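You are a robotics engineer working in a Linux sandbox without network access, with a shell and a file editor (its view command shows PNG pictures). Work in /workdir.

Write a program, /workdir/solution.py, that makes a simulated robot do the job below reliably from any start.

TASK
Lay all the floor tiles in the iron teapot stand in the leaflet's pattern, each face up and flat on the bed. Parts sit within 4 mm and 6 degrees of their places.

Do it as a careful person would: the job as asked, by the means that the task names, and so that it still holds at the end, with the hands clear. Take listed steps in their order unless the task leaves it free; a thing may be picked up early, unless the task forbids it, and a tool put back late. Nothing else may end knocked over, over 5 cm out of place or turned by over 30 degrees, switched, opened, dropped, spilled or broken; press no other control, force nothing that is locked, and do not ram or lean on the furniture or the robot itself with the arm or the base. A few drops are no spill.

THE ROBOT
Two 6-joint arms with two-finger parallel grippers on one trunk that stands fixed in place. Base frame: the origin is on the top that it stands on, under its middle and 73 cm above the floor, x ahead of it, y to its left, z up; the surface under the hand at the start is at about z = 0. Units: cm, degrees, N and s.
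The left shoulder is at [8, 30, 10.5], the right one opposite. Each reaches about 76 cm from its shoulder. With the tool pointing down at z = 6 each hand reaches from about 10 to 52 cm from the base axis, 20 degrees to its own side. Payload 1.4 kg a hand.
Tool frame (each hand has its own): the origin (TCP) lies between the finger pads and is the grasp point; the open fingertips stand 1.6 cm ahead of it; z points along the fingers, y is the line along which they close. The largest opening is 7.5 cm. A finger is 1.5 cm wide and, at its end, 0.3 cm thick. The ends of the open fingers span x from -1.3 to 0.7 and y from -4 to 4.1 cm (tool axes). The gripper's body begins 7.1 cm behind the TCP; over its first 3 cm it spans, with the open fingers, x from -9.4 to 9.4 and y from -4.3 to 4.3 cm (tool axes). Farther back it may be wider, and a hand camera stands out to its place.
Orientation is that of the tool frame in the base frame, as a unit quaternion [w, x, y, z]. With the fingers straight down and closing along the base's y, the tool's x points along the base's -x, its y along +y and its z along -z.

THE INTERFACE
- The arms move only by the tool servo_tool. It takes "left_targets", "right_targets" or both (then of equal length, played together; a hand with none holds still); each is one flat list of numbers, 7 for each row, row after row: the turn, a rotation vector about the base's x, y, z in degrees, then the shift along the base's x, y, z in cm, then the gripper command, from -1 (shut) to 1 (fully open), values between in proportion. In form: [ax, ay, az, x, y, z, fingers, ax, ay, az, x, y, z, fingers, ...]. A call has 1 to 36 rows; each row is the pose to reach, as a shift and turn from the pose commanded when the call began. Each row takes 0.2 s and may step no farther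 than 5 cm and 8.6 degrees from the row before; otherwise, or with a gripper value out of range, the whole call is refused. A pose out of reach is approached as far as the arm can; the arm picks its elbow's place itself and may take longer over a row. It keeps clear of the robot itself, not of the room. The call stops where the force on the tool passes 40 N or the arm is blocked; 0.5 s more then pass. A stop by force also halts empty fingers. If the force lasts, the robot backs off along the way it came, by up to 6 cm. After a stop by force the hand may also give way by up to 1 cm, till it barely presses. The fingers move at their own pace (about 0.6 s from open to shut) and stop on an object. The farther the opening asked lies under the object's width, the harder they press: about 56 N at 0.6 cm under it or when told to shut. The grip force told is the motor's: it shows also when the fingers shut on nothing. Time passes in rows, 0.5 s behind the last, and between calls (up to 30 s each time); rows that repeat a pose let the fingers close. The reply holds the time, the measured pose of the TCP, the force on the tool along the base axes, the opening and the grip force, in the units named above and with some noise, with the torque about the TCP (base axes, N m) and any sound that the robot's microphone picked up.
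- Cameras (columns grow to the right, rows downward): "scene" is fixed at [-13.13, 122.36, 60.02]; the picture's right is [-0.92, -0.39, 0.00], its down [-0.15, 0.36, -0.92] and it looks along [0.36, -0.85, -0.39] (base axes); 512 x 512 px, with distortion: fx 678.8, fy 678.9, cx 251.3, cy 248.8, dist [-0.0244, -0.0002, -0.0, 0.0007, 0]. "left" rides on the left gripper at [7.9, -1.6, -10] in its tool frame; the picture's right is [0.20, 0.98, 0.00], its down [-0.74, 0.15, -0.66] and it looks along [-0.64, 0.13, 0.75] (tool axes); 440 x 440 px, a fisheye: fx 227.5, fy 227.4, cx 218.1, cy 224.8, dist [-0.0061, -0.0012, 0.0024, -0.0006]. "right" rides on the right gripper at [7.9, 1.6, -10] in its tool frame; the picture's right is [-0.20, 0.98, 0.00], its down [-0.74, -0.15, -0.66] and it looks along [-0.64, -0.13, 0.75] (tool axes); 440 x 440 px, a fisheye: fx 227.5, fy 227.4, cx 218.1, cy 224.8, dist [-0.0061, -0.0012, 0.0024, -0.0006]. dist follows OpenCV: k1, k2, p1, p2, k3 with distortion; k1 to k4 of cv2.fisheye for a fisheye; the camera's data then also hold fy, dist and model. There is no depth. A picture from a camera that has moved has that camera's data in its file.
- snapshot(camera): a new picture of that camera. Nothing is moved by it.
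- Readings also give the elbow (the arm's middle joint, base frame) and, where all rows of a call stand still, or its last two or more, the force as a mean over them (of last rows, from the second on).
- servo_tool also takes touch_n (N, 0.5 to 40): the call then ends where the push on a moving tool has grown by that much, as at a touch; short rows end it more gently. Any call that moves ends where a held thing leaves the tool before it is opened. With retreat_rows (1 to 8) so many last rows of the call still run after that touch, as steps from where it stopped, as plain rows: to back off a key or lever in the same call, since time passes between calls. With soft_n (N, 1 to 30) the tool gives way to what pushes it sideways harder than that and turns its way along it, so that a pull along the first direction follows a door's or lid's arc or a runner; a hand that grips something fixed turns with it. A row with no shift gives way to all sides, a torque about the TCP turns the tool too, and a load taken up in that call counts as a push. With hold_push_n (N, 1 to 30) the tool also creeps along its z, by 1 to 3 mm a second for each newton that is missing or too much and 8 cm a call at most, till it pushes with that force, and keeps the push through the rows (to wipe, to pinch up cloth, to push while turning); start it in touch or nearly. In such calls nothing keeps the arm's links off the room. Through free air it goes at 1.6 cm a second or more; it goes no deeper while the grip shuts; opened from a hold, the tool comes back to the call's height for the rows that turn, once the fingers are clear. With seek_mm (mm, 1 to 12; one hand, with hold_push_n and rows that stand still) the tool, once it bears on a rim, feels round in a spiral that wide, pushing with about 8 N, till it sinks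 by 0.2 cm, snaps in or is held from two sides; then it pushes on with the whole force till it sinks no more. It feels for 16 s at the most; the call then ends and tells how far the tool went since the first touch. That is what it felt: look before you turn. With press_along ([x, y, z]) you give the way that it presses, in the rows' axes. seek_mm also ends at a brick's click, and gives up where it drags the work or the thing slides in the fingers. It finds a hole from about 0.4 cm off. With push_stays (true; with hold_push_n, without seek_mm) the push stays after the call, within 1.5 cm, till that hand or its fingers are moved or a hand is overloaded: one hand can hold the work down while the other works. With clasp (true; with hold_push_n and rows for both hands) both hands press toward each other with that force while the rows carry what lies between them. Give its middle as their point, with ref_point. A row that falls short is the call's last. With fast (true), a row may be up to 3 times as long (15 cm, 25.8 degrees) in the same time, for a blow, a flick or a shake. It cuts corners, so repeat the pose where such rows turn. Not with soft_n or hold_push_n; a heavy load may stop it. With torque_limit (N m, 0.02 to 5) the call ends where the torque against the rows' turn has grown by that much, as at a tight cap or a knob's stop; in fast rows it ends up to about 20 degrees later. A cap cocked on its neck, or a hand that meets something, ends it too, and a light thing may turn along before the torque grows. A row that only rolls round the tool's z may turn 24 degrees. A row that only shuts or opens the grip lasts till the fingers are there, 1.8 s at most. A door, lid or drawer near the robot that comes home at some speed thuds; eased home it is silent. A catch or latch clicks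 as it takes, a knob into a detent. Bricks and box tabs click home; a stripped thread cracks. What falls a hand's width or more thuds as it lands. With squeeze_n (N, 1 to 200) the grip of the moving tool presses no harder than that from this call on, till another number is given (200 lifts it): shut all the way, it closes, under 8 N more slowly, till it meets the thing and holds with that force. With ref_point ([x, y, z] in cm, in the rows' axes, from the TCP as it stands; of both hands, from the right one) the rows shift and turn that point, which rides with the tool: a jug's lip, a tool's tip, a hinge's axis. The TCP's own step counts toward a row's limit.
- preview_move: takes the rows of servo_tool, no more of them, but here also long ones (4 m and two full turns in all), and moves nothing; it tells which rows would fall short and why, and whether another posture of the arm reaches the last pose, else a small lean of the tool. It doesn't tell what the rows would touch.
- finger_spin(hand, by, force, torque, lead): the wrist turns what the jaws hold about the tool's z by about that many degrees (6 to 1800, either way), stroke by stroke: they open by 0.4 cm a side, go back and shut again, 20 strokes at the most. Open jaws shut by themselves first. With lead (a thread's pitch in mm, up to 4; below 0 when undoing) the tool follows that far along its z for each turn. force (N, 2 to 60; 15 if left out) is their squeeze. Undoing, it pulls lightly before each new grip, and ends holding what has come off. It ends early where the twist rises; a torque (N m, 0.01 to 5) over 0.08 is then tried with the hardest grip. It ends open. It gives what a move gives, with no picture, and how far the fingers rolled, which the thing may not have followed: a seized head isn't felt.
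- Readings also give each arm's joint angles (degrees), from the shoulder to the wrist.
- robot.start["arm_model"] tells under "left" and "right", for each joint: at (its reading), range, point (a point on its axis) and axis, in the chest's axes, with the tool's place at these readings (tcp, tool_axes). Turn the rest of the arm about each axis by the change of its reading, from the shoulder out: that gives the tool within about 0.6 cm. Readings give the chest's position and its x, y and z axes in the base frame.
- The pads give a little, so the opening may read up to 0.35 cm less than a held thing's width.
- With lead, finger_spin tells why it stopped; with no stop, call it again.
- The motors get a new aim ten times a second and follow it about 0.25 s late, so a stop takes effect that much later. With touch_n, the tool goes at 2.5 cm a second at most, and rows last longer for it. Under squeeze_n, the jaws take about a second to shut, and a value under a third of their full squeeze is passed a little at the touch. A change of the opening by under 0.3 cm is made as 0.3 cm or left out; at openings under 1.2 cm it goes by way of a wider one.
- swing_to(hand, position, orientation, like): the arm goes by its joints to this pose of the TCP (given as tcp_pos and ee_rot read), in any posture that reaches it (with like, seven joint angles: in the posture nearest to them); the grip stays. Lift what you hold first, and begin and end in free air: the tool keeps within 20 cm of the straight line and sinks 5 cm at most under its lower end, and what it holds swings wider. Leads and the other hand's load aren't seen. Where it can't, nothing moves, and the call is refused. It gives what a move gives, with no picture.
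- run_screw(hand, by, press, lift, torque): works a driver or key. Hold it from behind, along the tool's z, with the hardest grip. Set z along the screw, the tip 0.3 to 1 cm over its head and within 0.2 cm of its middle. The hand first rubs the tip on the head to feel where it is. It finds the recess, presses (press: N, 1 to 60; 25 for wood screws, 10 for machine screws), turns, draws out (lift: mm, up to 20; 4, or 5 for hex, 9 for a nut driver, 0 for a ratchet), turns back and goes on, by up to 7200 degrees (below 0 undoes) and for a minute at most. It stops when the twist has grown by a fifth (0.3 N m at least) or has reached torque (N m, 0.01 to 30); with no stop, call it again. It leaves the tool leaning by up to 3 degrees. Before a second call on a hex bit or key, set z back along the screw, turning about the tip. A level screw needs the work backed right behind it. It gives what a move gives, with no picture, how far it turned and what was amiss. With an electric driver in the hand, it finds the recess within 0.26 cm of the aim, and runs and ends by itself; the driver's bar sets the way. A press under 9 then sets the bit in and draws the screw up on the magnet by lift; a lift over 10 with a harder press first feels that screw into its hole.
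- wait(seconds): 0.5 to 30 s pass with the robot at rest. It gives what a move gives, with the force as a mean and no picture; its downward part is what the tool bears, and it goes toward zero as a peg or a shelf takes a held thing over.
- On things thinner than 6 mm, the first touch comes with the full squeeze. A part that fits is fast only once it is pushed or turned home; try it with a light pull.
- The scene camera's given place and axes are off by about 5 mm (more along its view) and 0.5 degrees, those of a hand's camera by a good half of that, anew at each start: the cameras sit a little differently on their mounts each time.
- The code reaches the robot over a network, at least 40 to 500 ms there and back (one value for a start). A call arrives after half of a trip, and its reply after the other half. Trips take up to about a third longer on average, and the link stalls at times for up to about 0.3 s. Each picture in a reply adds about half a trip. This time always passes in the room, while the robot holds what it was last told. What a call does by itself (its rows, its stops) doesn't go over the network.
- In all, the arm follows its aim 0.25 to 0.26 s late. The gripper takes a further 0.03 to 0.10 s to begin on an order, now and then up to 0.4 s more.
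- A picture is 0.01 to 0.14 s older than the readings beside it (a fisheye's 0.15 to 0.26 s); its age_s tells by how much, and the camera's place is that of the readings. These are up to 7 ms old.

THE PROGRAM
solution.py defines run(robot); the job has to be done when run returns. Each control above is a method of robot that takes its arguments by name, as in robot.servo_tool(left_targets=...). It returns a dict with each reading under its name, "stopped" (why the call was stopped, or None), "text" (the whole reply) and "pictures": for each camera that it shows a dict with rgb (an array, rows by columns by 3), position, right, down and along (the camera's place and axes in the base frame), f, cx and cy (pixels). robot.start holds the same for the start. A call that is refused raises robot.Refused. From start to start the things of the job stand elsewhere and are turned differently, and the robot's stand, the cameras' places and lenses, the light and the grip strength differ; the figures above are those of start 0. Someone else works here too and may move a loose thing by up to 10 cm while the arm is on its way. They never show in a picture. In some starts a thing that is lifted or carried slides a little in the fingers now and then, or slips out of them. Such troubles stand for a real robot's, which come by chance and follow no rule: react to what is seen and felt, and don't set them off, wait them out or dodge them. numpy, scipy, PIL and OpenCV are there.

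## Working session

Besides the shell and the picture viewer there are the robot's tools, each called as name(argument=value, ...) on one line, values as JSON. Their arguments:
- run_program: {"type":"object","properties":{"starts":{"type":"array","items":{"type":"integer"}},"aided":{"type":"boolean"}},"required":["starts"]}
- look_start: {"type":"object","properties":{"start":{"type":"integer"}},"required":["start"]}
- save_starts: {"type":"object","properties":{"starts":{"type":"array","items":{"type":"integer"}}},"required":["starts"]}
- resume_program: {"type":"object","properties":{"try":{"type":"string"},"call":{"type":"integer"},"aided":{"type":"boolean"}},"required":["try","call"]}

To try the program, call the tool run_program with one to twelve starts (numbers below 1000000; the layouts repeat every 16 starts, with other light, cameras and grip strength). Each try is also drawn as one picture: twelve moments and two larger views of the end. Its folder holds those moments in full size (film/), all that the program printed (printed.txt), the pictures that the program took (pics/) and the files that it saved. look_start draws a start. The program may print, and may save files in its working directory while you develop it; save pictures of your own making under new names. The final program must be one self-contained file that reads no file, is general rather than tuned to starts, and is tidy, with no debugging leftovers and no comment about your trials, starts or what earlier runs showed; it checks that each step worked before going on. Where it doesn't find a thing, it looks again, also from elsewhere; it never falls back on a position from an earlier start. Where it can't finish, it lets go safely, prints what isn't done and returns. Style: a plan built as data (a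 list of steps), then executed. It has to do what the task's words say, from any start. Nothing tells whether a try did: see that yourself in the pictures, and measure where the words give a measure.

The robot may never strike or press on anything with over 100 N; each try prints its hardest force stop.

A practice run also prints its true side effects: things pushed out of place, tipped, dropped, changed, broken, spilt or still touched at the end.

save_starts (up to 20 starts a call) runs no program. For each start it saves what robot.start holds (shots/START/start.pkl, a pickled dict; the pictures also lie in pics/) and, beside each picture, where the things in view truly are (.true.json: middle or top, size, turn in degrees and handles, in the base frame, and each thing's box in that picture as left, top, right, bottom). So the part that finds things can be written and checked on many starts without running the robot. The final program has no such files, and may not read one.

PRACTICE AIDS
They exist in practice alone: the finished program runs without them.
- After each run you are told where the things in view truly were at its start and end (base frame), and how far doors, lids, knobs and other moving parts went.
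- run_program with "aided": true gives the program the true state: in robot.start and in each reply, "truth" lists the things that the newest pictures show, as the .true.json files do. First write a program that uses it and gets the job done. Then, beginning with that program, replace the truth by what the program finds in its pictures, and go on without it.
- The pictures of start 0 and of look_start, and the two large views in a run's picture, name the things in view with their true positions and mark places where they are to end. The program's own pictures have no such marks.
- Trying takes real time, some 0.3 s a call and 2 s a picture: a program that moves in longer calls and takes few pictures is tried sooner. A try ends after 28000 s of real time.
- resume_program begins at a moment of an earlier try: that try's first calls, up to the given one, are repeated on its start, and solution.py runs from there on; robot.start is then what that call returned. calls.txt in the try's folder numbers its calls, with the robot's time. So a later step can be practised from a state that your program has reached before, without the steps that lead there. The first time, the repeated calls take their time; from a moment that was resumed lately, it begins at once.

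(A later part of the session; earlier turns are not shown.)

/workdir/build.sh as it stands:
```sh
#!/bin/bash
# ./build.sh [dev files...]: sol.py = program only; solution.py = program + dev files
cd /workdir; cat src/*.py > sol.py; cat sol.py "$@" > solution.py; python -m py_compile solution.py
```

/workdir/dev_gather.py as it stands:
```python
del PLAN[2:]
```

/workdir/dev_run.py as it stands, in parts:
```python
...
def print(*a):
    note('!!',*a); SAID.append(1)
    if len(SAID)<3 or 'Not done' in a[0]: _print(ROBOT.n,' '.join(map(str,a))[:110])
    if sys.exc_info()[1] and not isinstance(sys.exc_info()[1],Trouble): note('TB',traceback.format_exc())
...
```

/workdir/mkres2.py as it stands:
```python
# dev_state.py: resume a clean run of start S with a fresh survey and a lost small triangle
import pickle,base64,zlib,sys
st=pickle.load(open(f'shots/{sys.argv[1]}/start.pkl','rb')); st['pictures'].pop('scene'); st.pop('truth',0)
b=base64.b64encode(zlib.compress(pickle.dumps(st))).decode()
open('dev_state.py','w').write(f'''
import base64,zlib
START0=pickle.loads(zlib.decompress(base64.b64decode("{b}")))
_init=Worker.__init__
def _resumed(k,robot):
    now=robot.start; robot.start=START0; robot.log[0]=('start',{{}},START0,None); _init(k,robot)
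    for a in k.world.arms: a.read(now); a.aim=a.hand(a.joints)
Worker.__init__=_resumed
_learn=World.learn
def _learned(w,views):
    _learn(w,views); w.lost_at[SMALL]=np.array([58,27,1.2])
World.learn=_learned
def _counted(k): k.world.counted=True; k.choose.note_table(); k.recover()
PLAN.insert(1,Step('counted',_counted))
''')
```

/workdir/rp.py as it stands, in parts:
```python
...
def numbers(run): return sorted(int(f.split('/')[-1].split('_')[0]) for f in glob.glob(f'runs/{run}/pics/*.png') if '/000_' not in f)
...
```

```bash
cd /workdir && python3 - <<'E'
from rp import *
N=numbers('046_start327'); C=[int(l.split()[0]) for l in open('runs/046_start327/calls.txt') if 'snapshot' in l]
print(len(N),len(C),[(n,c) for n,c in zip(N,C) if 300<n<350])
E
sed -i 's/w.lost_at\[SMALL\]=np.array(\[58,27,1.2\])/w.lost_at[RED_FLOWER]=np.array([50,-38,1.2])/' mkres2.py && python3 mkres2.py 327 && ./build.sh dev_log.py dev_run.py dev_gather.py dev_state.py
```

```text
589 589 [(306, 265), (311, 269), (320, 278), (329, 287), (333, 290), (336, 293), (339, 296), (342, 299), (345, 302), (349, 305)]
```

resume_program(try="046_start327", call=305)

```text
start 327: the program ran to its end; ended at 982 s after 94 calls; force stops 0; side effects: none; picture: runs/048_start327/film.png
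truly, at the start (base frame, cm): iron teapot stand middle [39.9, -22.7, 1.1], turned -45.0 degrees; long border tile middle [45.3, -13.7, 0.6], turned -41.0 degrees; long border tile middle [37.1, -35.7, 0.6], turned -53.0 degrees; short border tile middle [10.4, -9.8, 0.6], turned 53.0 degrees; short border tile middle [60.4, -43.1, 0.6], turned -80.0 degrees; small triangle tile middle [30.1, -0.4, 0.6], turned 14.0 degrees; small triangle tile middle [19.0, -14.3, 0.6], turned 106.0 degrees; small triangle tile middle [55.0, -56.2, 0.6], turned 56.0 degrees; small triangle tile middle [35.3, -50.9, 0.6], turned 94.0 degrees; large triangle tile middle [32.2, 12.5, 0.6], turned 150.0 degrees; large triangle tile middle [23.1, -35.3, 0.6], turned -76.0 degrees; large triangle tile middle [48.2, -49.4, 0.6], turned 0.0 degrees; large triangle tile middle [45.8, -63.1, 0.6], turned 39.0 degrees; flower tile middle [23.9, -8.7, 0.6], turned -152.0 degrees; flower tile middle [69.8, -35.5, 0.6], turned -157.0 degrees; flower tile middle [12.0, 3.0, 0.6], turned 154.0 degrees
truly, at the end (base frame, cm): iron teapot stand middle [39.9, -22.7, 1.1], turned -45.0 degrees; long border tile middle [45.3, -13.7, 0.6], turned -41.0 degrees; long border tile middle [37.1, -35.7, 0.6], turned -53.0 degrees; short border tile middle [10.4, -9.8, 0.6], turned 53.0 degrees; short border tile middle [53.5, -41.9, 0.6], turned -86.0 degrees; small triangle tile middle [30.1, -0.4, 0.6], turned 14.0 degrees; small triangle tile middle [19.0, -14.3, 0.6], turned 106.0 degrees; small triangle tile middle [36.3, -43.7, 0.6], turned -105.0 degrees; small triangle tile middle [35.3, -50.9, 0.6], turned 94.0 degrees; large triangle tile middle [32.2, 12.5, 0.6], turned 150.0 degrees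; large triangle tile middle [23.1, -35.3, 0.6], turned -76.0 degrees; large triangle tile middle [46.4, -51.1, 0.6], turned 10.0 degrees; large triangle tile middle [40.0, -57.0, 0.6], turned 38.0 degrees; flower tile middle [23.9, -8.7, 0.6], turned -152.0 degrees; flower tile middle [28.6, -40.0, 0.6], turned -164.0 degrees; flower tile middle [12.0, 3.0, 0.6], turned 154.0 degrees
real 339 cpu 209
```

```bash
cd /workdir && ./build.sh && python3 tidy.py; rm -rf src_049; cp -r src src_049; cmp sol.py solution.py && wc -l solution.py
```

```text
never read ['_', '__init__', '__post_init__', '__str__', 'run']
undefined []
long [] 115
blank3 [] trail 0
2610 solution.py
```

run_program(starts=[333,334,335,336,337,338,339,340,341,342,343,344])

```text
start 333: the program ran to its end; ended at 2212 s after 957 calls; force stops 0; side effects: none; picture: runs/049_start333/film.png
truly, at the start (base frame, cm): iron teapot stand middle [40.3, -15.6, 1.1], turned -47.0 degrees; long border tile middle [55.5, -8.9, 0.6], turned -45.0 degrees; long border tile middle [31.0, -35.6, 0.6], turned 128.0 degrees; short border tile middle [24.4, 5.3, 0.6], turned 89.0 degrees; short border tile middle [35.9, -26.4, 0.6], turned -48.0 degrees; small triangle tile middle [20.8, 17.4, 0.6], turned 71.0 degrees; small triangle tile middle [37.4, 7.3, 0.6], turned 97.0 degrees; small triangle tile middle [60.1, -32.6, 0.6], turned -159.0 degrees; small triangle tile middle [63.4, -22.8, 0.6], turned 63.0 degrees; large triangle tile middle [6.6, -15.7, 0.6], turned -103.0 degrees; large triangle tile middle [10.8, 3.2, 0.6], turned 137.0 degrees; large triangle tile middle [41.0, -49.6, 0.6], turned 60.0 degrees; large triangle tile middle [57.3, -46.3, 0.6], turned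 -42.0 degrees; flower tile middle [20.5, -4.5, 0.6], turned -43.0 degrees; flower tile middle [66.6, -38.7, 0.6], turned -43.0 degrees; flower tile middle [24.0, -18.0, 0.6], turned 21.0 degrees
truly, at the end (base frame, cm): iron teapot stand middle [40.3, -15.6, 1.1], turned -47.0 degrees; long border tile middle [43.8, -12.2, 2.0], turned 133.0 degrees; long border tile middle [36.8, -18.8, 2.0], turned 133.0 degrees; short border tile middle [48.5, -24.4, 2.0], turned 43.0 degrees; short border tile middle [32.1, -6.8, 2.0], turned 43.0 degrees; small triangle tile middle [49.2, -20.9, 2.0], turned -92.0 degrees; small triangle tile middle [35.5, -6.3, 2.0], turned -2.0 degrees; small triangle tile middle [45.1, -24.6, 2.0], turned 178.0 degrees; small triangle tile middle [31.5, -10.3, 2.0], turned 88.0 degrees; large triangle tile middle [36.4, -14.3, 2.0], turned -47.0 degrees; large triangle tile middle [39.4, -11.6, 2.0], turned 133.0 degrees; large triangle tile middle [44.3, -16.8, 2.0], turned 133.0 degrees; large triangle tile middle [41.5, -19.5, 2.0], turned -47.0 degrees; flower tile middle [35.3, -10.4, 2.0], turned -92.0 degrees; flower tile middle [45.2, -20.8, 2.0], turned 89.0 degrees; flower tile middle [40.2, -15.5, 2.0], turned -1.0 degrees
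lay the long border at (0, -4.7): the stand isn't where it was
lay the large triangle at (-3.6, -1.82): the right arm stopped: stopped in row 6 (right hand): the held thing left the tool; the commanded pose is now the measured one

start 334: the program ran to its end; ended at 2569 s after 1084 calls; force stops 0; side effects: none; picture: runs/049_start334/film.png
truly, at the start (base frame, cm): iron teapot stand middle [39.5, 16.5, 1.1], turned -135.0 degrees; long border tile middle [43.3, 3.7, 0.6], turned -137.0 degrees; long border tile middle [35.3, 33.1, 0.6], turned -154.0 degrees; short border tile middle [75.0, 21.3, 0.6], turned -56.0 degrees; short border tile middle [23.8, -2.7, 0.6], turned -143.0 degrees; small triangle tile middle [46.7, 43.8, 0.6], turned 38.0 degrees; small triangle tile middle [62.5, 40.2, 0.6], turned 55.0 degrees; small triangle tile middle [26.4, -22.3, 0.6], turned 52.0 degrees; small triangle tile middle [35.6, -12.2, 0.6], turned -44.0 degrees; large triangle tile middle [53.0, 49.9, 0.6], turned 134.0 degrees; large triangle tile middle [51.9, 34.0, 0.6], turned -19.0 degrees; large triangle tile middle [29.4, -7.7, 0.6], turned -126.0 degrees; large triangle tile middle [15.6, 5.5, 0.6], turned 155.0 degrees; flower tile middle [72.7, 40.4, 0.6], turned -175.0 degrees; flower tile middle [17.4, 20.8, 0.6], turned 131.0 degrees; flower tile middle [38.0, 55.4, 0.6], turned 120.0 degrees
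truly, at the end (base frame, cm): iron teapot stand middle [39.5, 16.5, 1.1], turned -135.0 degrees; long border tile middle [42.9, 13.2, 2.0], turned -135.0 degrees; long border tile middle [36.2, 20.0, 2.0], turned -135.0 degrees; short border tile middle [48.0, 25.0, 2.0], turned 135.0 degrees; short border tile middle [30.9, 8.2, 2.0], turned 135.0 degrees; small triangle tile middle [48.6, 21.6, 2.0], turned -90.0 degrees; small triangle tile middle [44.7, 25.5, 2.0], turned 0.0 degrees; small triangle tile middle [30.5, 11.3, 2.0], turned 90.0 degrees; small triangle tile middle [34.3, 7.6, 2.0], turned 180.0 degrees; large triangle tile middle [35.7, 15.2, 2.0], turned -135.0 degrees; large triangle tile middle [38.3, 12.6, 2.0], turned 45.0 degrees; large triangle tile middle [43.6, 17.7, 2.0], turned 45.0 degrees; large triangle tile middle [40.8, 20.5, 2.0], turned -136.0 degrees; flower tile middle [44.7, 21.6, 2.0], turned -91.0 degrees; flower tile middle [34.4, 11.4, 2.0], turned 0.0 degrees; flower tile middle [39.6, 16.6, 2.0], turned -1.0 degrees
lay the long border at (0, -4.7): the stand isn't where it was
lay the red flower at (-7.2, 0): no room for the fingers at a red flower

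start 335: the program ran to its end; ended at 2028 s after 893 calls; force stops 0; side effects: none; picture: runs/049_start335/film.png
truly, at the start (base frame, cm): iron teapot stand middle [32.5, 5.0, 1.1], turned -90.0 degrees; long border tile middle [44.8, 10.3, 0.6], turned -82.0 degrees; long border tile middle [11.0, 0.7, 0.6], turned -112.0 degrees; short border tile middle [37.0, 32.3, 0.6], turned 105.0 degrees; short border tile middle [28.0, -15.2, 0.6], turned -11.0 degrees; small triangle tile middle [25.2, 26.2, 0.6], turned -126.0 degrees; small triangle tile middle [20.8, -4.4, 0.6], turned -132.0 degrees; large triangle tile middle [55.0, 25.4, 0.6], turned -147.0 degrees; large triangle tile middle [13.0, 45.9, 0.6], turned -92.0 degrees; large triangle tile middle [40.7, -25.5, 0.6], turned -37.0 degrees; flower tile middle [43.8, 47.7, 0.6], turned -8.0 degrees; flower tile middle [25.3, -22.9, 0.6], turned -138.0 degrees; flower tile middle [55.1, 35.6, 0.6], turned 125.0 degrees; tile leaflet middle [63.8, -3.5, 13.3], turned -89.0 degrees
truly, at the end (base frame, cm): iron teapot stand middle [32.5, 5.0, 1.1], turned -90.0 degrees; long border tile middle [37.2, 5.0, 2.0], turned -90.0 degrees; long border tile middle [27.8, 5.0, 2.0], turned -90.0 degrees; short border tile middle [32.4, 17.0, 2.0], turned 0.0 degrees; short border tile middle [32.4, -7.0, 2.0], turned 0.0 degrees; small triangle tile middle [29.7, 14.9, 2.0], turned 45.0 degrees; small triangle tile middle [35.2, -4.9, 2.0], turned -136.0 degrees; small triangle tile middle [29.8, -5.1, 2.0], turned 135.0 degrees; small triangle tile middle [35.3, 15.0, 2.0], turned -44.0 degrees; large triangle tile middle [30.6, 1.3, 2.0], turned -90.0 degrees; large triangle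 tile middle [34.5, 8.7, 2.0], turned 90.0 degrees; large triangle tile middle [34.4, 1.4, 2.0], turned 90.0 degrees; large triangle tile middle [30.5, 8.8, 2.0], turned -89.0 degrees; flower tile middle [32.6, 12.4, 2.0], turned 135.0 degrees; flower tile middle [32.5, -2.3, 2.0], turned -45.0 degrees; flower tile middle [32.5, 5.1, 2.0], turned -135.0 degrees
lay the long border at (0, -4.7): it doesn't go in
lay the long border at (0, -4.7): a long border isn't to be seen where it lay
lay the large triangle at (3.6, 1.82): a large triangle doesn't lie as it was last seen

start 336: the program ran to its end; ended at 1986 s after 856 calls; force stops 0; side effects: none; picture: runs/049_start336/film.png
truly, at the start (base frame, cm): iron teapot stand middle [32.5, 5.0, 1.1], turned -90.0 degrees; long border tile middle [47.0, 3.3, 0.6], turned -95.0 degrees; long border tile middle [22.8, 4.3, 0.6], turned 91.0 degrees; short border tile middle [42.1, 31.9, 0.6], turned 90.0 degrees; short border tile middle [15.3, -22.4, 0.6], turned -167.0 degrees; small triangle tile middle [34.4, 34.1, 0.6], turned -115.0 degrees; small triangle tile middle [37.7, 45.8, 0.6], turned -105.0 degrees; small triangle tile middle [46.8, -23.1, 0.6], turned -51.0 degrees; small triangle tile middle [30.0, -33.7, 0.6], turned 24.0 degrees; large triangle tile middle [48.4, 37.7, 0.6], turned 133.0 degrees; large triangle tile middle [20.6, 42.1, 0.6], turned 152.0 degrees; large triangle tile middle [45.4, -14.9, 0.6], turned 143.0 degrees; large triangle tile middle [33.2, -23.1, 0.6], turned 99.0 degrees; flower tile middle [13.1, 8.7, 0.6], turned -108.0 degrees; flower tile middle [14.0, -6.2, 0.6], turned -127.0 degrees; flower tile middle [46.4, 49.3, 0.6], turned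 -11.0 degrees
truly, at the end (base frame, cm): iron teapot stand middle [32.5, 5.0, 1.1], turned -90.0 degrees; long border tile middle [37.3, 5.0, 2.0], turned 90.0 degrees; long border tile middle [27.8, 5.1, 2.0], turned 90.0 degrees; short border tile middle [32.4, 17.0, 2.0], turned 0.0 degrees; short border tile middle [32.4, -7.0, 2.0], turned -180.0 degrees; small triangle tile middle [29.7, 14.9, 2.0], turned 45.0 degrees; small triangle tile middle [35.2, 15.0, 2.0], turned -45.0 degrees; small triangle tile middle [35.2, -4.9, 2.0], turned -135.0 degrees; small triangle tile middle [29.8, -5.1, 2.0], turned 134.0 degrees; large triangle tile middle [34.3, 1.3, 2.0], turned 89.0 degrees; large triangle tile middle [34.5, 8.6, 2.0], turned 90.0 degrees; large triangle tile middle [30.5, 1.3, 2.0], turned -90.0 degrees; large triangle tile middle [30.5, 8.6, 2.0], turned -90.0 degrees; flower tile middle [32.5, 12.3, 2.0], turned -135.0 degrees; flower tile middle [32.5, -2.4, 2.0], turned -45.0 degrees; flower tile middle [32.4, 5.0, 2.0], turned 135.0 degrees
lay the short border at (-11.9, 0): a short border has slipped in the fingers
lay the large triangle at (3.6, 1.82): the right arm stopped: stopped in row 7 (right hand): the held thing left the tool; the commanded pose is now the measured one
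lay the large triangle at (3.6, 1.82): the right arm stopped: stopped in row 1 (right hand): the held thing left the tool; the commanded pose is now the measured one
lay the large triangle at (-3.6, -1.82): the left arm stopped: stopped in row 19 (left hand): the held thing left the tool; the commanded pose is now the measured one

start 337: the program ran to its end; ended at 2945 s after 1222 calls; force stops 0; side effects: none; picture: runs/049_start337/film.png
truly, at the start (base frame, cm): iron teapot stand middle [40.9, 14.4, 1.1], turned -136.0 degrees; long border tile middle [48.9, 8.6, 0.6], turned -137.0 degrees; long border tile middle [27.3, 36.8, 0.6], turned -121.0 degrees; short border tile middle [65.1, 36.1, 0.6], turned -56.0 degrees; short border tile middle [21.9, -3.5, 0.6], turned -79.0 degrees; small triangle tile middle [72.3, 30.3, 0.6], turned -126.0 degrees; small triangle tile middle [33.2, 25.6, 0.6], turned -105.0 degrees; small triangle tile middle [17.5, -13.8, 0.6], turned 56.0 degrees; small triangle tile middle [26.8, 17.6, 0.6], turned 92.0 degrees; large triangle tile middle [78.7, 28.0, 0.6], turned 67.0 degrees; large triangle tile middle [50.2, 46.0, 0.6], turned 17.0 degrees; large triangle tile middle [11.7, -10.1, 0.6], turned -126.0 degrees; large triangle tile middle [8.4, 4.6, 0.6], turned 46.0 degrees; flower tile middle [38.6, 54.4, 0.6], turned -155.0 degrees; flower tile middle [22.7, -18.4, 0.6], turned 152.0 degrees; flower tile middle [59.5, 58.0, 0.6], turned -26.0 degrees
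truly, at the end (base frame, cm): iron teapot stand middle [40.9, 14.4, 1.1], turned -136.0 degrees; long border tile middle [37.6, 17.9, 2.0], turned 44.0 degrees; long border tile middle [44.3, 11.0, 2.0], turned -136.0 degrees; short border tile middle [49.5, 22.8, 2.0], turned -46.0 degrees; short border tile middle [32.3, 6.0, 2.0], turned -46.0 degrees; small triangle tile middle [31.7, 9.4, 2.0], turned 90.0 degrees; small triangle tile middle [46.1, 23.5, 2.0], turned -1.0 degrees; small triangle tile middle [35.7, 5.5, 2.0], turned 178.0 degrees; small triangle tile middle [50.0, 19.5, 2.0], turned -91.0 degrees; large triangle tile middle [42.1, 18.3, 2.0], turned -135.0 degrees; large triangle tile middle [36.9, 13.2, 2.0], turned -135.0 degrees; large triangle tile middle [44.9, 15.5, 2.0], turned 45.0 degrees; large triangle tile middle [39.6, 10.4, 2.0], turned 44.0 degrees; flower tile middle [46.0, 19.6, 2.0], turned 89.0 degrees; flower tile middle [35.7, 9.3, 2.0], turned 180.0 degrees; flower tile middle [40.8, 14.5, 2.0], turned -180.0 degrees
lay the small triangle at (-9.885, -2.685): the left arm stopped: stopped in row 7 (left hand): the held thing left the tool; the commanded pose is now the measured one

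start 338: the program ran to its end; ended at 4459 s after 1832 calls; force stops 0; side effects: none; picture: runs/049_start338/film.png
truly, at the start (base frame, cm): iron teapot stand middle [42.0, 17.2, 1.1], turned -134.0 degrees; long border tile middle [55.2, 15.5, 0.6], turned -135.0 degrees; long border tile middle [32.0, 22.4, 0.6], turned 44.0 degrees; short border tile middle [44.2, 40.3, 0.6], turned -42.0 degrees; short border tile middle [28.7, -21.6, 0.6], turned -156.0 degrees; small triangle tile middle [59.3, 37.5, 0.6], turned 122.0 degrees; small triangle tile middle [79.0, 23.8, 0.6], turned 122.0 degrees; small triangle tile middle [18.0, -21.3, 0.6], turned 29.0 degrees; small triangle tile middle [17.2, 1.6, 0.6], turned -150.0 degrees; large triangle tile middle [49.4, 60.0, 0.6], turned 17.0 degrees; large triangle tile middle [34.0, 47.0, 0.6], turned 15.0 degrees; large triangle tile middle [18.3, 25.6, 0.6], turned 147.0 degrees; large triangle tile middle [0.1, 15.1, 0.6], turned 72.0 degrees; flower tile middle [77.4, 42.2, 0.6], turned 115.0 degrees; flower tile middle [22.6, -5.1, 0.6], turned -62.0 degrees; flower tile middle [70.2, 35.7, 0.6], turned 119.0 degrees
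truly, at the end (base frame, cm): iron teapot stand middle [42.0, 17.2, 1.1], turned -134.0 degrees; long border tile middle [45.5, 13.9, 2.0], turned 46.0 degrees; long border tile middle [38.5, 20.6, 2.0], turned 46.0 degrees; short border tile middle [50.2, 26.0, 2.0], turned -44.0 degrees; short border tile middle [33.7, 8.5, 2.0], turned -44.0 degrees; small triangle tile middle [33.2, 11.9, 2.0], turned 92.0 degrees; small triangle tile middle [50.9, 22.6, 2.0], turned -89.0 degrees; small triangle tile middle [37.1, 8.1, 2.0], turned -178.0 degrees; small triangle tile middle [46.9, 26.4, 2.0], turned 0.0 degrees; large triangle tile middle [43.1, 21.2, 2.0], turned -134.0 degrees; large triangle tile middle [45.9, 18.6, 2.0], turned 46.0 degrees; large triangle tile middle [38.1, 15.8, 2.0], turned -134.0 degrees; large triangle tile middle [40.7, 13.2, 2.0], turned 46.0 degrees; flower tile middle [46.9, 22.6, 2.0], turned -180.0 degrees; flower tile middle [36.9, 11.8, 2.0], turned -178.0 degrees; flower tile middle [41.9, 17.3, 2.0], turned 1.0 degrees
lay the large triangle at (-3.6, 1.82): the left arm stopped: stopped in row 8 (left hand): the held thing left the tool; the commanded pose is now the measured one
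lay the large triangle at (-3.6, 1.82): the left arm stopped: stopped in row 18 (left hand): the held thing left the tool; the commanded pose is now the measured one
lay the large triangle at (-3.6, 1.82): not found: large triangle
lay the large triangle at (-3.6, 1.82): not found: large triangle
lay the large triangle at (-3.6, 1.82): not found: large triangle
lay the large triangle at (-3.6, 1.82): not found: large triangle
lay the large triangle at (-3.6, 1.82): not found: large triangle
lay the large triangle at (-3.6, 1.82): not found: large triangle

start 339: the program ran to its end; ended at 2556 s after 1194 calls; force stops 0; side effects: none; picture: runs/049_start339/film.png
truly, at the start (base frame, cm): iron teapot stand middle [40.0, -14.8, 1.1], turned -39.0 degrees; long border tile middle [53.2, -10.4, 0.6], turned -45.0 degrees; long border tile middle [34.6, -39.3, 0.6], turned -163.0 degrees; short border tile middle [16.0, -18.0, 0.6], turned 153.0 degrees; short border tile middle [59.7, -42.5, 0.6], turned -153.0 degrees; small triangle tile middle [8.0, 5.4, 0.6], turned 70.0 degrees; small triangle tile middle [15.2, 2.6, 0.6], turned -27.0 degrees; small triangle tile middle [67.3, -35.1, 0.6], turned 128.0 degrees; small triangle tile middle [68.8, -46.5, 0.6], turned -110.0 degrees; large triangle tile middle [29.5, 6.5, 0.6], turned -132.0 degrees; large triangle tile middle [30.5, -26.0, 0.6], turned -88.0 degrees; large triangle tile middle [75.8, -22.0, 0.6], turned -39.0 degrees; large triangle tile middle [64.0, -28.0, 0.6], turned 12.0 degrees; flower tile middle [36.6, 17.2, 0.6], turned -44.0 degrees; flower tile middle [42.9, -49.6, 0.6], turned -128.0 degrees; flower tile middle [15.5, 15.7, 0.6], turned 22.0 degrees
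truly, at the end (base frame, cm): iron teapot stand middle [40.0, -14.8, 1.1], turned -39.0 degrees; long border tile middle [43.1, -11.2, 2.0], turned 141.0 degrees; long border tile middle [37.0, -18.6, 2.0], turned 141.0 degrees; short border tile middle [49.2, -22.5, 2.0], turned -129.0 degrees; short border tile middle [30.7, -7.2, 2.0], turned -129.0 degrees; small triangle tile middle [49.6, -19.0, 2.0], turned -84.0 degrees; small triangle tile middle [30.6, -10.6, 2.0], turned 96.0 degrees; small triangle tile middle [45.9, -23.3, 2.0], turned -175.0 degrees; small triangle tile middle [34.0, -6.4, 2.0], turned 6.0 degrees; large triangle tile middle [43.9, -15.9, 2.0], turned 141.0 degrees; large triangle tile middle [35.9, -14.1, 2.0], turned -40.0 degrees; large triangle tile middle [38.5, -11.0, 2.0], turned 141.0 degrees; large triangle tile middle [41.6, -18.7, 2.0], turned -39.0 degrees; flower tile middle [45.6, -19.5, 2.0], turned 96.0 degrees; flower tile middle [34.4, -10.3, 2.0], turned -174.0 degrees; flower tile middle [39.9, -14.9, 2.0], turned 6.0 degrees
fetch the far tiles: the right arm stopped: stopped in row 7 (right hand): the held thing left the tool; the commanded pose is now the measured one
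lay the small triangle at (-9.885, -2.685): it doesn't go in
lay the large triangle at (3.6, -1.82): the right arm stopped: stopped in row 6 (right hand): the held thing left the tool; the commanded pose is now the measured one

start 340: the program ran to its end; ended at 2423 s after 1064 calls; force stops 0; side effects: none; picture: runs/049_start340/film.png
truly, at the start (base frame, cm): iron teapot stand middle [39.9, -21.1, 1.1], turned -45.0 degrees; long border tile middle [49.0, -15.6, 0.6], turned 139.0 degrees; long border tile middle [35.7, -49.0, 0.6], turned -29.0 degrees; short border tile middle [24.2, 10.5, 0.6], turned -170.0 degrees; short border tile middle [57.6, -41.3, 0.6], turned 100.0 degrees; small triangle tile middle [20.3, -27.3, 0.6], turned -173.0 degrees; small triangle tile middle [21.8, -0.5, 0.6], turned -156.0 degrees; small triangle tile middle [46.4, -46.8, 0.6], turned -70.0 degrees; small triangle tile middle [32.5, -31.0, 0.6], turned 88.0 degrees; large triangle tile middle [13.2, -22.9, 0.6], turned -153.0 degrees; large triangle tile middle [7.1, -10.4, 0.6], turned 20.0 degrees; large triangle tile middle [73.7, -32.4, 0.6], turned -28.0 degrees; large triangle tile middle [51.8, -51.9, 0.6], turned 12.0 degrees; flower tile middle [36.0, 8.8, 0.6], turned 115.0 degrees; flower tile middle [38.0, -37.5, 0.6], turned -14.0 degrees; flower tile middle [9.0, 3.2, 0.6], turned 147.0 degrees
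truly, at the end (base frame, cm): iron teapot stand middle [39.9, -21.1, 1.1], turned -45.0 degrees; long border tile middle [43.3, -17.8, 2.0], turned 135.0 degrees; long border tile middle [36.5, -24.5, 2.0], turned -45.0 degrees; short border tile middle [48.3, -29.6, 2.0], turned -135.0 degrees; short border tile middle [31.4, -12.6, 2.0], turned 45.0 degrees; small triangle tile middle [48.9, -26.3, 2.0], turned -90.0 degrees; small triangle tile middle [44.8, -30.0, 2.0], turned 179.0 degrees; small triangle tile middle [34.8, -11.9, 2.0], turned 0.0 degrees; small triangle tile middle [30.8, -16.0, 2.0], turned 90.0 degrees; large triangle tile middle [43.8, -22.4, 2.0], turned 135.0 degrees; large triangle tile middle [35.9, -19.9, 2.0], turned -45.0 degrees; large triangle tile middle [41.0, -25.0, 2.0], turned -45.0 degrees; large triangle tile middle [38.6, -17.2, 2.0], turned 135.0 degrees; flower tile middle [44.9, -26.2, 2.0], turned 180.0 degrees; flower tile middle [34.7, -16.0, 2.0], turned -90.0 degrees; flower tile middle [39.9, -21.1, 2.0], turned 90.0 degrees
fetch the far tiles: the right arm stopped: stopped in row 7 (right hand): the held thing left the tool; the commanded pose is now the measured one
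lay the short border at (-11.9, 0): it doesn't go in
lay the large triangle at (-3.6, -1.82): the left arm stopped: it fell short

start 341: the program ran to its end; ended at 1752 s after 843 calls; force stops 0; side effects: none; picture: runs/049_start341/film.png
truly, at the start (base frame, cm): iron teapot stand middle [28.9, -34.5, 1.1], turned -88.0 degrees; long border tile middle [42.6, -39.0, 0.6], turned -70.0 degrees; long border tile middle [18.2, -25.3, 0.6], turned -92.0 degrees; short border tile middle [10.9, -4.2, 0.6], turned 69.0 degrees; short border tile middle [45.5, -72.2, 0.6], turned 91.0 degrees; small triangle tile middle [9.2, -15.5, 0.6], turned -132.0 degrees; small triangle tile middle [23.0, -1.6, 0.6], turned 97.0 degrees; small triangle tile middle [23.1, -57.6, 0.6], turned 104.0 degrees; small triangle tile middle [55.5, -65.3, 0.6], turned 104.0 degrees; large triangle tile middle [35.9, -10.9, 0.6], turned 129.0 degrees; large triangle tile middle [43.8, 0.1, 0.6], turned 7.0 degrees; large triangle tile middle [44.7, -54.3, 0.6], turned 14.0 degrees; large triangle tile middle [22.1, -69.8, 0.6], turned -107.0 degrees; flower tile middle [50.1, -6.8, 0.6], turned 92.0 degrees; flower tile middle [10.2, -45.8, 0.6], turned -79.0 degrees; flower tile middle [30.5, 3.4, 0.6], turned -60.0 degrees
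truly, at the end (base frame, cm): iron teapot stand middle [28.9, -34.5, 1.1], turned -88.0 degrees; long border tile middle [24.1, -34.6, 2.0], turned 92.0 degrees; long border tile middle [33.7, -34.2, 2.0], turned -88.0 degrees; short border tile middle [28.4, -22.5, 2.0], turned 2.0 degrees; short border tile middle [29.3, -46.5, 2.0], turned -178.0 degrees; small triangle tile middle [31.3, -24.4, 2.0], turned -43.0 degrees; small triangle tile middle [25.7, -24.7, 2.0], turned 47.0 degrees; small triangle tile middle [26.5, -44.4, 2.0], turned 137.0 degrees; small triangle tile middle [32.1, -44.4, 2.0], turned -133.0 degrees; large triangle tile middle [26.8, -30.9, 2.0], turned -88.0 degrees; large triangle tile middle [30.9, -38.1, 2.0], turned 92.0 degrees; large triangle tile middle [27.1, -38.2, 2.0], turned -87.0 degrees; large triangle tile middle [30.8, -30.8, 2.0], turned 92.0 degrees; flower tile middle [29.1, -41.7, 2.0], turned 47.0 degrees; flower tile middle [28.5, -27.2, 2.0], turned -133.0 degrees; flower tile middle [29.0, -34.5, 2.0], turned -133.0 degrees

start 342: the program ran to its end; ended at 2168 s after 944 calls; force stops 0; side effects: none; picture: runs/049_start342/film.png
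truly, at the start (base frame, cm): iron teapot stand middle [32.5, -15.0, 1.1], turned -90.0 degrees; long border tile middle [45.2, -11.5, 0.6], turned -83.0 degrees; long border tile middle [21.1, -16.4, 0.6], turned -101.0 degrees; short border tile middle [28.0, 12.1, 0.6], turned 36.0 degrees; short border tile middle [56.0, -48.7, 0.6], turned 152.0 degrees; small triangle tile middle [16.5, 8.4, 0.6], turned 85.0 degrees; small triangle tile middle [40.0, 4.9, 0.6], turned 160.0 degrees; small triangle tile middle [42.2, -42.2, 0.6], turned 91.0 degrees; small triangle tile middle [17.2, -37.9, 0.6], turned -88.0 degrees; large triangle tile middle [47.2, 13.3, 0.6], turned -114.0 degrees; large triangle tile middle [6.6, 15.9, 0.6], turned 152.0 degrees; large triangle tile middle [52.0, -40.1, 0.6], turned 4.0 degrees; large triangle tile middle [35.4, -42.8, 0.6], turned -93.0 degrees; flower tile middle [9.5, -4.9, 0.6], turned -90.0 degrees; flower tile middle [44.2, -28.1, 0.6], turned -152.0 degrees; flower tile middle [39.1, 29.2, 0.6], turned -139.0 degrees
truly, at the end (base frame, cm): iron teapot stand middle [32.5, -15.0, 1.1], turned -90.0 degrees; long border tile middle [37.3, -14.9, 2.0], turned -90.0 degrees; long border tile middle [27.7, -15.0, 2.0], turned -90.0 degrees; short border tile middle [32.5, -27.0, 2.0], turned 0.0 degrees; short border tile middle [32.5, -3.0, 2.0], turned 0.0 degrees; small triangle tile middle [29.8, -5.0, 2.0], turned 45.0 degrees; small triangle tile middle [30.0, -25.1, 2.0], turned 135.0 degrees; small triangle tile middle [35.3, -5.0, 2.0], turned -45.0 degrees; small triangle tile middle [35.1, -25.1, 2.0], turned -135.0 degrees; large triangle tile middle [30.5, -18.8, 2.0], turned -90.0 degrees; large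 triangle tile middle [34.3, -18.7, 2.0], turned 90.0 degrees; large triangle tile middle [34.4, -11.4, 2.0], turned 90.0 degrees; large triangle tile middle [30.5, -11.3, 2.0], turned -90.0 degrees; flower tile middle [32.5, -22.4, 2.0], turned 135.0 degrees; flower tile middle [32.5, -7.8, 2.0], turned -45.0 degrees; flower tile middle [32.5, -15.1, 2.0], turned -45.0 degrees
fetch the far tiles: the fingers missed a short border

start 343: the program ran to its end; ended at 1681 s after 846 calls; force stops 0; side effects: none; picture: runs/049_start343/film.png
truly, at the start (base frame, cm): iron teapot stand middle [39.9, -22.7, 1.1], turned -45.0 degrees; long border tile middle [45.3, -13.7, 0.6], turned -41.0 degrees; long border tile middle [37.1, -35.7, 0.6], turned -53.0 degrees; short border tile middle [10.4, -9.8, 0.6], turned 53.0 degrees; short border tile middle [60.4, -43.1, 0.6], turned -80.0 degrees; small triangle tile middle [30.1, -0.4, 0.6], turned 14.0 degrees; small triangle tile middle [19.0, -14.3, 0.6], turned 106.0 degrees; small triangle tile middle [55.0, -56.2, 0.6], turned 56.0 degrees; small triangle tile middle [35.3, -50.9, 0.6], turned 94.0 degrees; large triangle tile middle [32.2, 12.5, 0.6], turned 150.0 degrees; large triangle tile middle [23.1, -35.3, 0.6], turned -76.0 degrees; large triangle tile middle [48.2, -49.4, 0.6], turned 0.0 degrees; large triangle tile middle [45.8, -63.1, 0.6], turned 39.0 degrees; flower tile middle [23.9, -8.7, 0.6], turned -152.0 degrees; flower tile middle [69.8, -35.5, 0.6], turned -157.0 degrees; flower tile middle [12.0, 3.0, 0.6], turned 154.0 degrees
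truly, at the end (base frame, cm): iron teapot stand middle [39.9, -22.7, 1.1], turned -45.0 degrees; long border tile middle [31.7, -29.0, 0.6], turned -45.0 degrees; long border tile middle [36.6, -26.1, 2.0], turned -45.0 degrees; short border tile middle [10.4, -9.8, 0.6], turned 53.0 degrees; short border tile middle [31.4, -41.3, 0.6], turned -82.0 degrees; small triangle tile middle [30.1, -0.4, 0.6], turned 14.0 degrees; small triangle tile middle [19.0, -14.3, 0.6], turned 106.0 degrees; small triangle tile middle [45.1, -53.3, 0.6], turned 62.0 degrees; small triangle tile middle [35.3, -50.9, 0.6], turned 94.0 degrees; large triangle tile middle [32.2, 12.5, 0.6], turned 150.0 degrees; large triangle tile middle [23.1, -35.3, 0.6], turned -76.0 degrees; large triangle tile middle [48.2, -49.4, 0.6], turned 0.0 degrees; large triangle tile middle [40.0, -57.7, 0.6], turned 50.0 degrees; flower tile middle [23.9, -8.7, 0.6], turned -152.0 degrees; flower tile middle [23.9, -43.9, 0.6], turned -163.0 degrees; flower tile middle [12.0, 3.0, 0.6], turned 154.0 degrees
lay the long border at (0, -4.7): the stand isn't where it was
lay the long border at (0, -4.7): the stand isn't where it was
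lay the long border at (0, -4.7): the stand isn't where it was
lay the long border at (0, -4.7): the stand isn't where it was
lay the long border at (0, -4.7): the stand isn't where it was
lay the long border at (0, -4.7): the stand isn't where it was
lay the long border at (0, -4.7): the stand isn't where it was
lay the long border at (0, -4.7): the stand isn't where it was
lay the long border at (0, -4.7): the stand isn't where it was
lay the long border at (0, -4.7): the stand isn't where it was
lay the long border at (0, -4.7): the stand isn't where it was
lay the long border at (0, -4.7): the stand isn't where it was
lay the long border at (0, -4.7): the stand isn't where it was
lay the long border at (0, -4.7): the stand isn't where it was
lay the long border at (0, -4.7): the stand isn't where it was
lay the long border at (0, -4.7): the stand isn't where it was
Not done: lay the long border at (0, -4.7); lay the short border at (11.9, 0); lay the short border at (-11.9, 0); lay the small triangle at (9.885, 2.685); lay the small triangle at (9.885, -2.685); lay the small triangle at (-9.885, 2.685); lay the small triangle at (-9.885, -2.685); lay the red flower at (7.2, 0); lay the red flower at (-7.2, 0); lay the large triangle at (3.6, 1.82); lay the large triangle at (3.6, -1.82); lay the large triangle at (-3.6, 1.82); lay the large triangle at (-3.6, -1.82); lay the blue flower at (0, 0); check the whole pattern

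start 344: the program ran to its end; ended at 1912 s after 913 calls; force stops 0; side effects: none; picture: runs/049_start344/film.png
truly, at the start (base frame, cm): iron teapot stand middle [32.5, -35.0, 1.1], turned -90.0 degrees; long border tile middle [44.2, -38.4, 0.6], turned -86.0 degrees; long border tile middle [6.6, -44.7, 0.6], turned 4.0 degrees; short border tile middle [34.3, -12.8, 0.6], turned -34.0 degrees; short border tile middle [36.6, -73.7, 0.6], turned 149.0 degrees; small triangle tile middle [20.7, -15.2, 0.6], turned -113.0 degrees; small triangle tile middle [35.8, 0.6, 0.6], turned 51.0 degrees; small triangle tile middle [43.4, -56.3, 0.6], turned -153.0 degrees; small triangle tile middle [19.9, -51.4, 0.6], turned -172.0 degrees; large triangle tile middle [51.5, -2.3, 0.6], turned -98.0 degrees; large triangle tile middle [26.7, -2.1, 0.6], turned 156.0 degrees; large triangle tile middle [23.3, -63.0, 0.6], turned 49.0 degrees; large triangle tile middle [8.8, -68.9, 0.6], turned -138.0 degrees; flower tile middle [18.8, -28.0, 0.6], turned -64.0 degrees; flower tile middle [18.3, -37.3, 0.6], turned -146.0 degrees; flower tile middle [22.8, 9.8, 0.6], turned -90.0 degrees
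truly, at the end (base frame, cm): iron teapot stand middle [32.5, -35.0, 1.1], turned -90.0 degrees; long border tile middle [27.7, -35.0, 2.0], turned 90.0 degrees; long border tile middle [37.3, -35.0, 2.0], turned 90.0 degrees; short border tile middle [32.5, -47.0, 2.0], turned 0.0 degrees; short border tile middle [32.5, -23.0, 2.0], turned -180.0 degrees; small triangle tile middle [29.8, -44.9, 2.0], turned 133.0 degrees; small triangle tile middle [35.4, -45.1, 2.0], turned -135.0 degrees; small triangle tile middle [35.4, -24.9, 2.0], turned -45.0 degrees; small triangle tile middle [29.7, -25.0, 2.0], turned 45.0 degrees; large triangle tile middle [34.3, -38.7, 2.0], turned 90.0 degrees; large triangle tile middle [30.5, -31.3, 2.0], turned -90.0 degrees; large triangle tile middle [34.5, -31.2, 2.0], turned 90.0 degrees; large triangle tile middle [30.7, -38.6, 2.0], turned -90.0 degrees; flower tile middle [32.5, -42.2, 2.0], turned -135.0 degrees; flower tile middle [32.4, -27.7, 2.0], turned 135.0 degrees; flower tile middle [32.5, -34.9, 2.0], turned -135.0 degrees
fetch the far tiles: the left arm stopped: it fell short
lay the short border at (11.9, 0): it doesn't go in
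```

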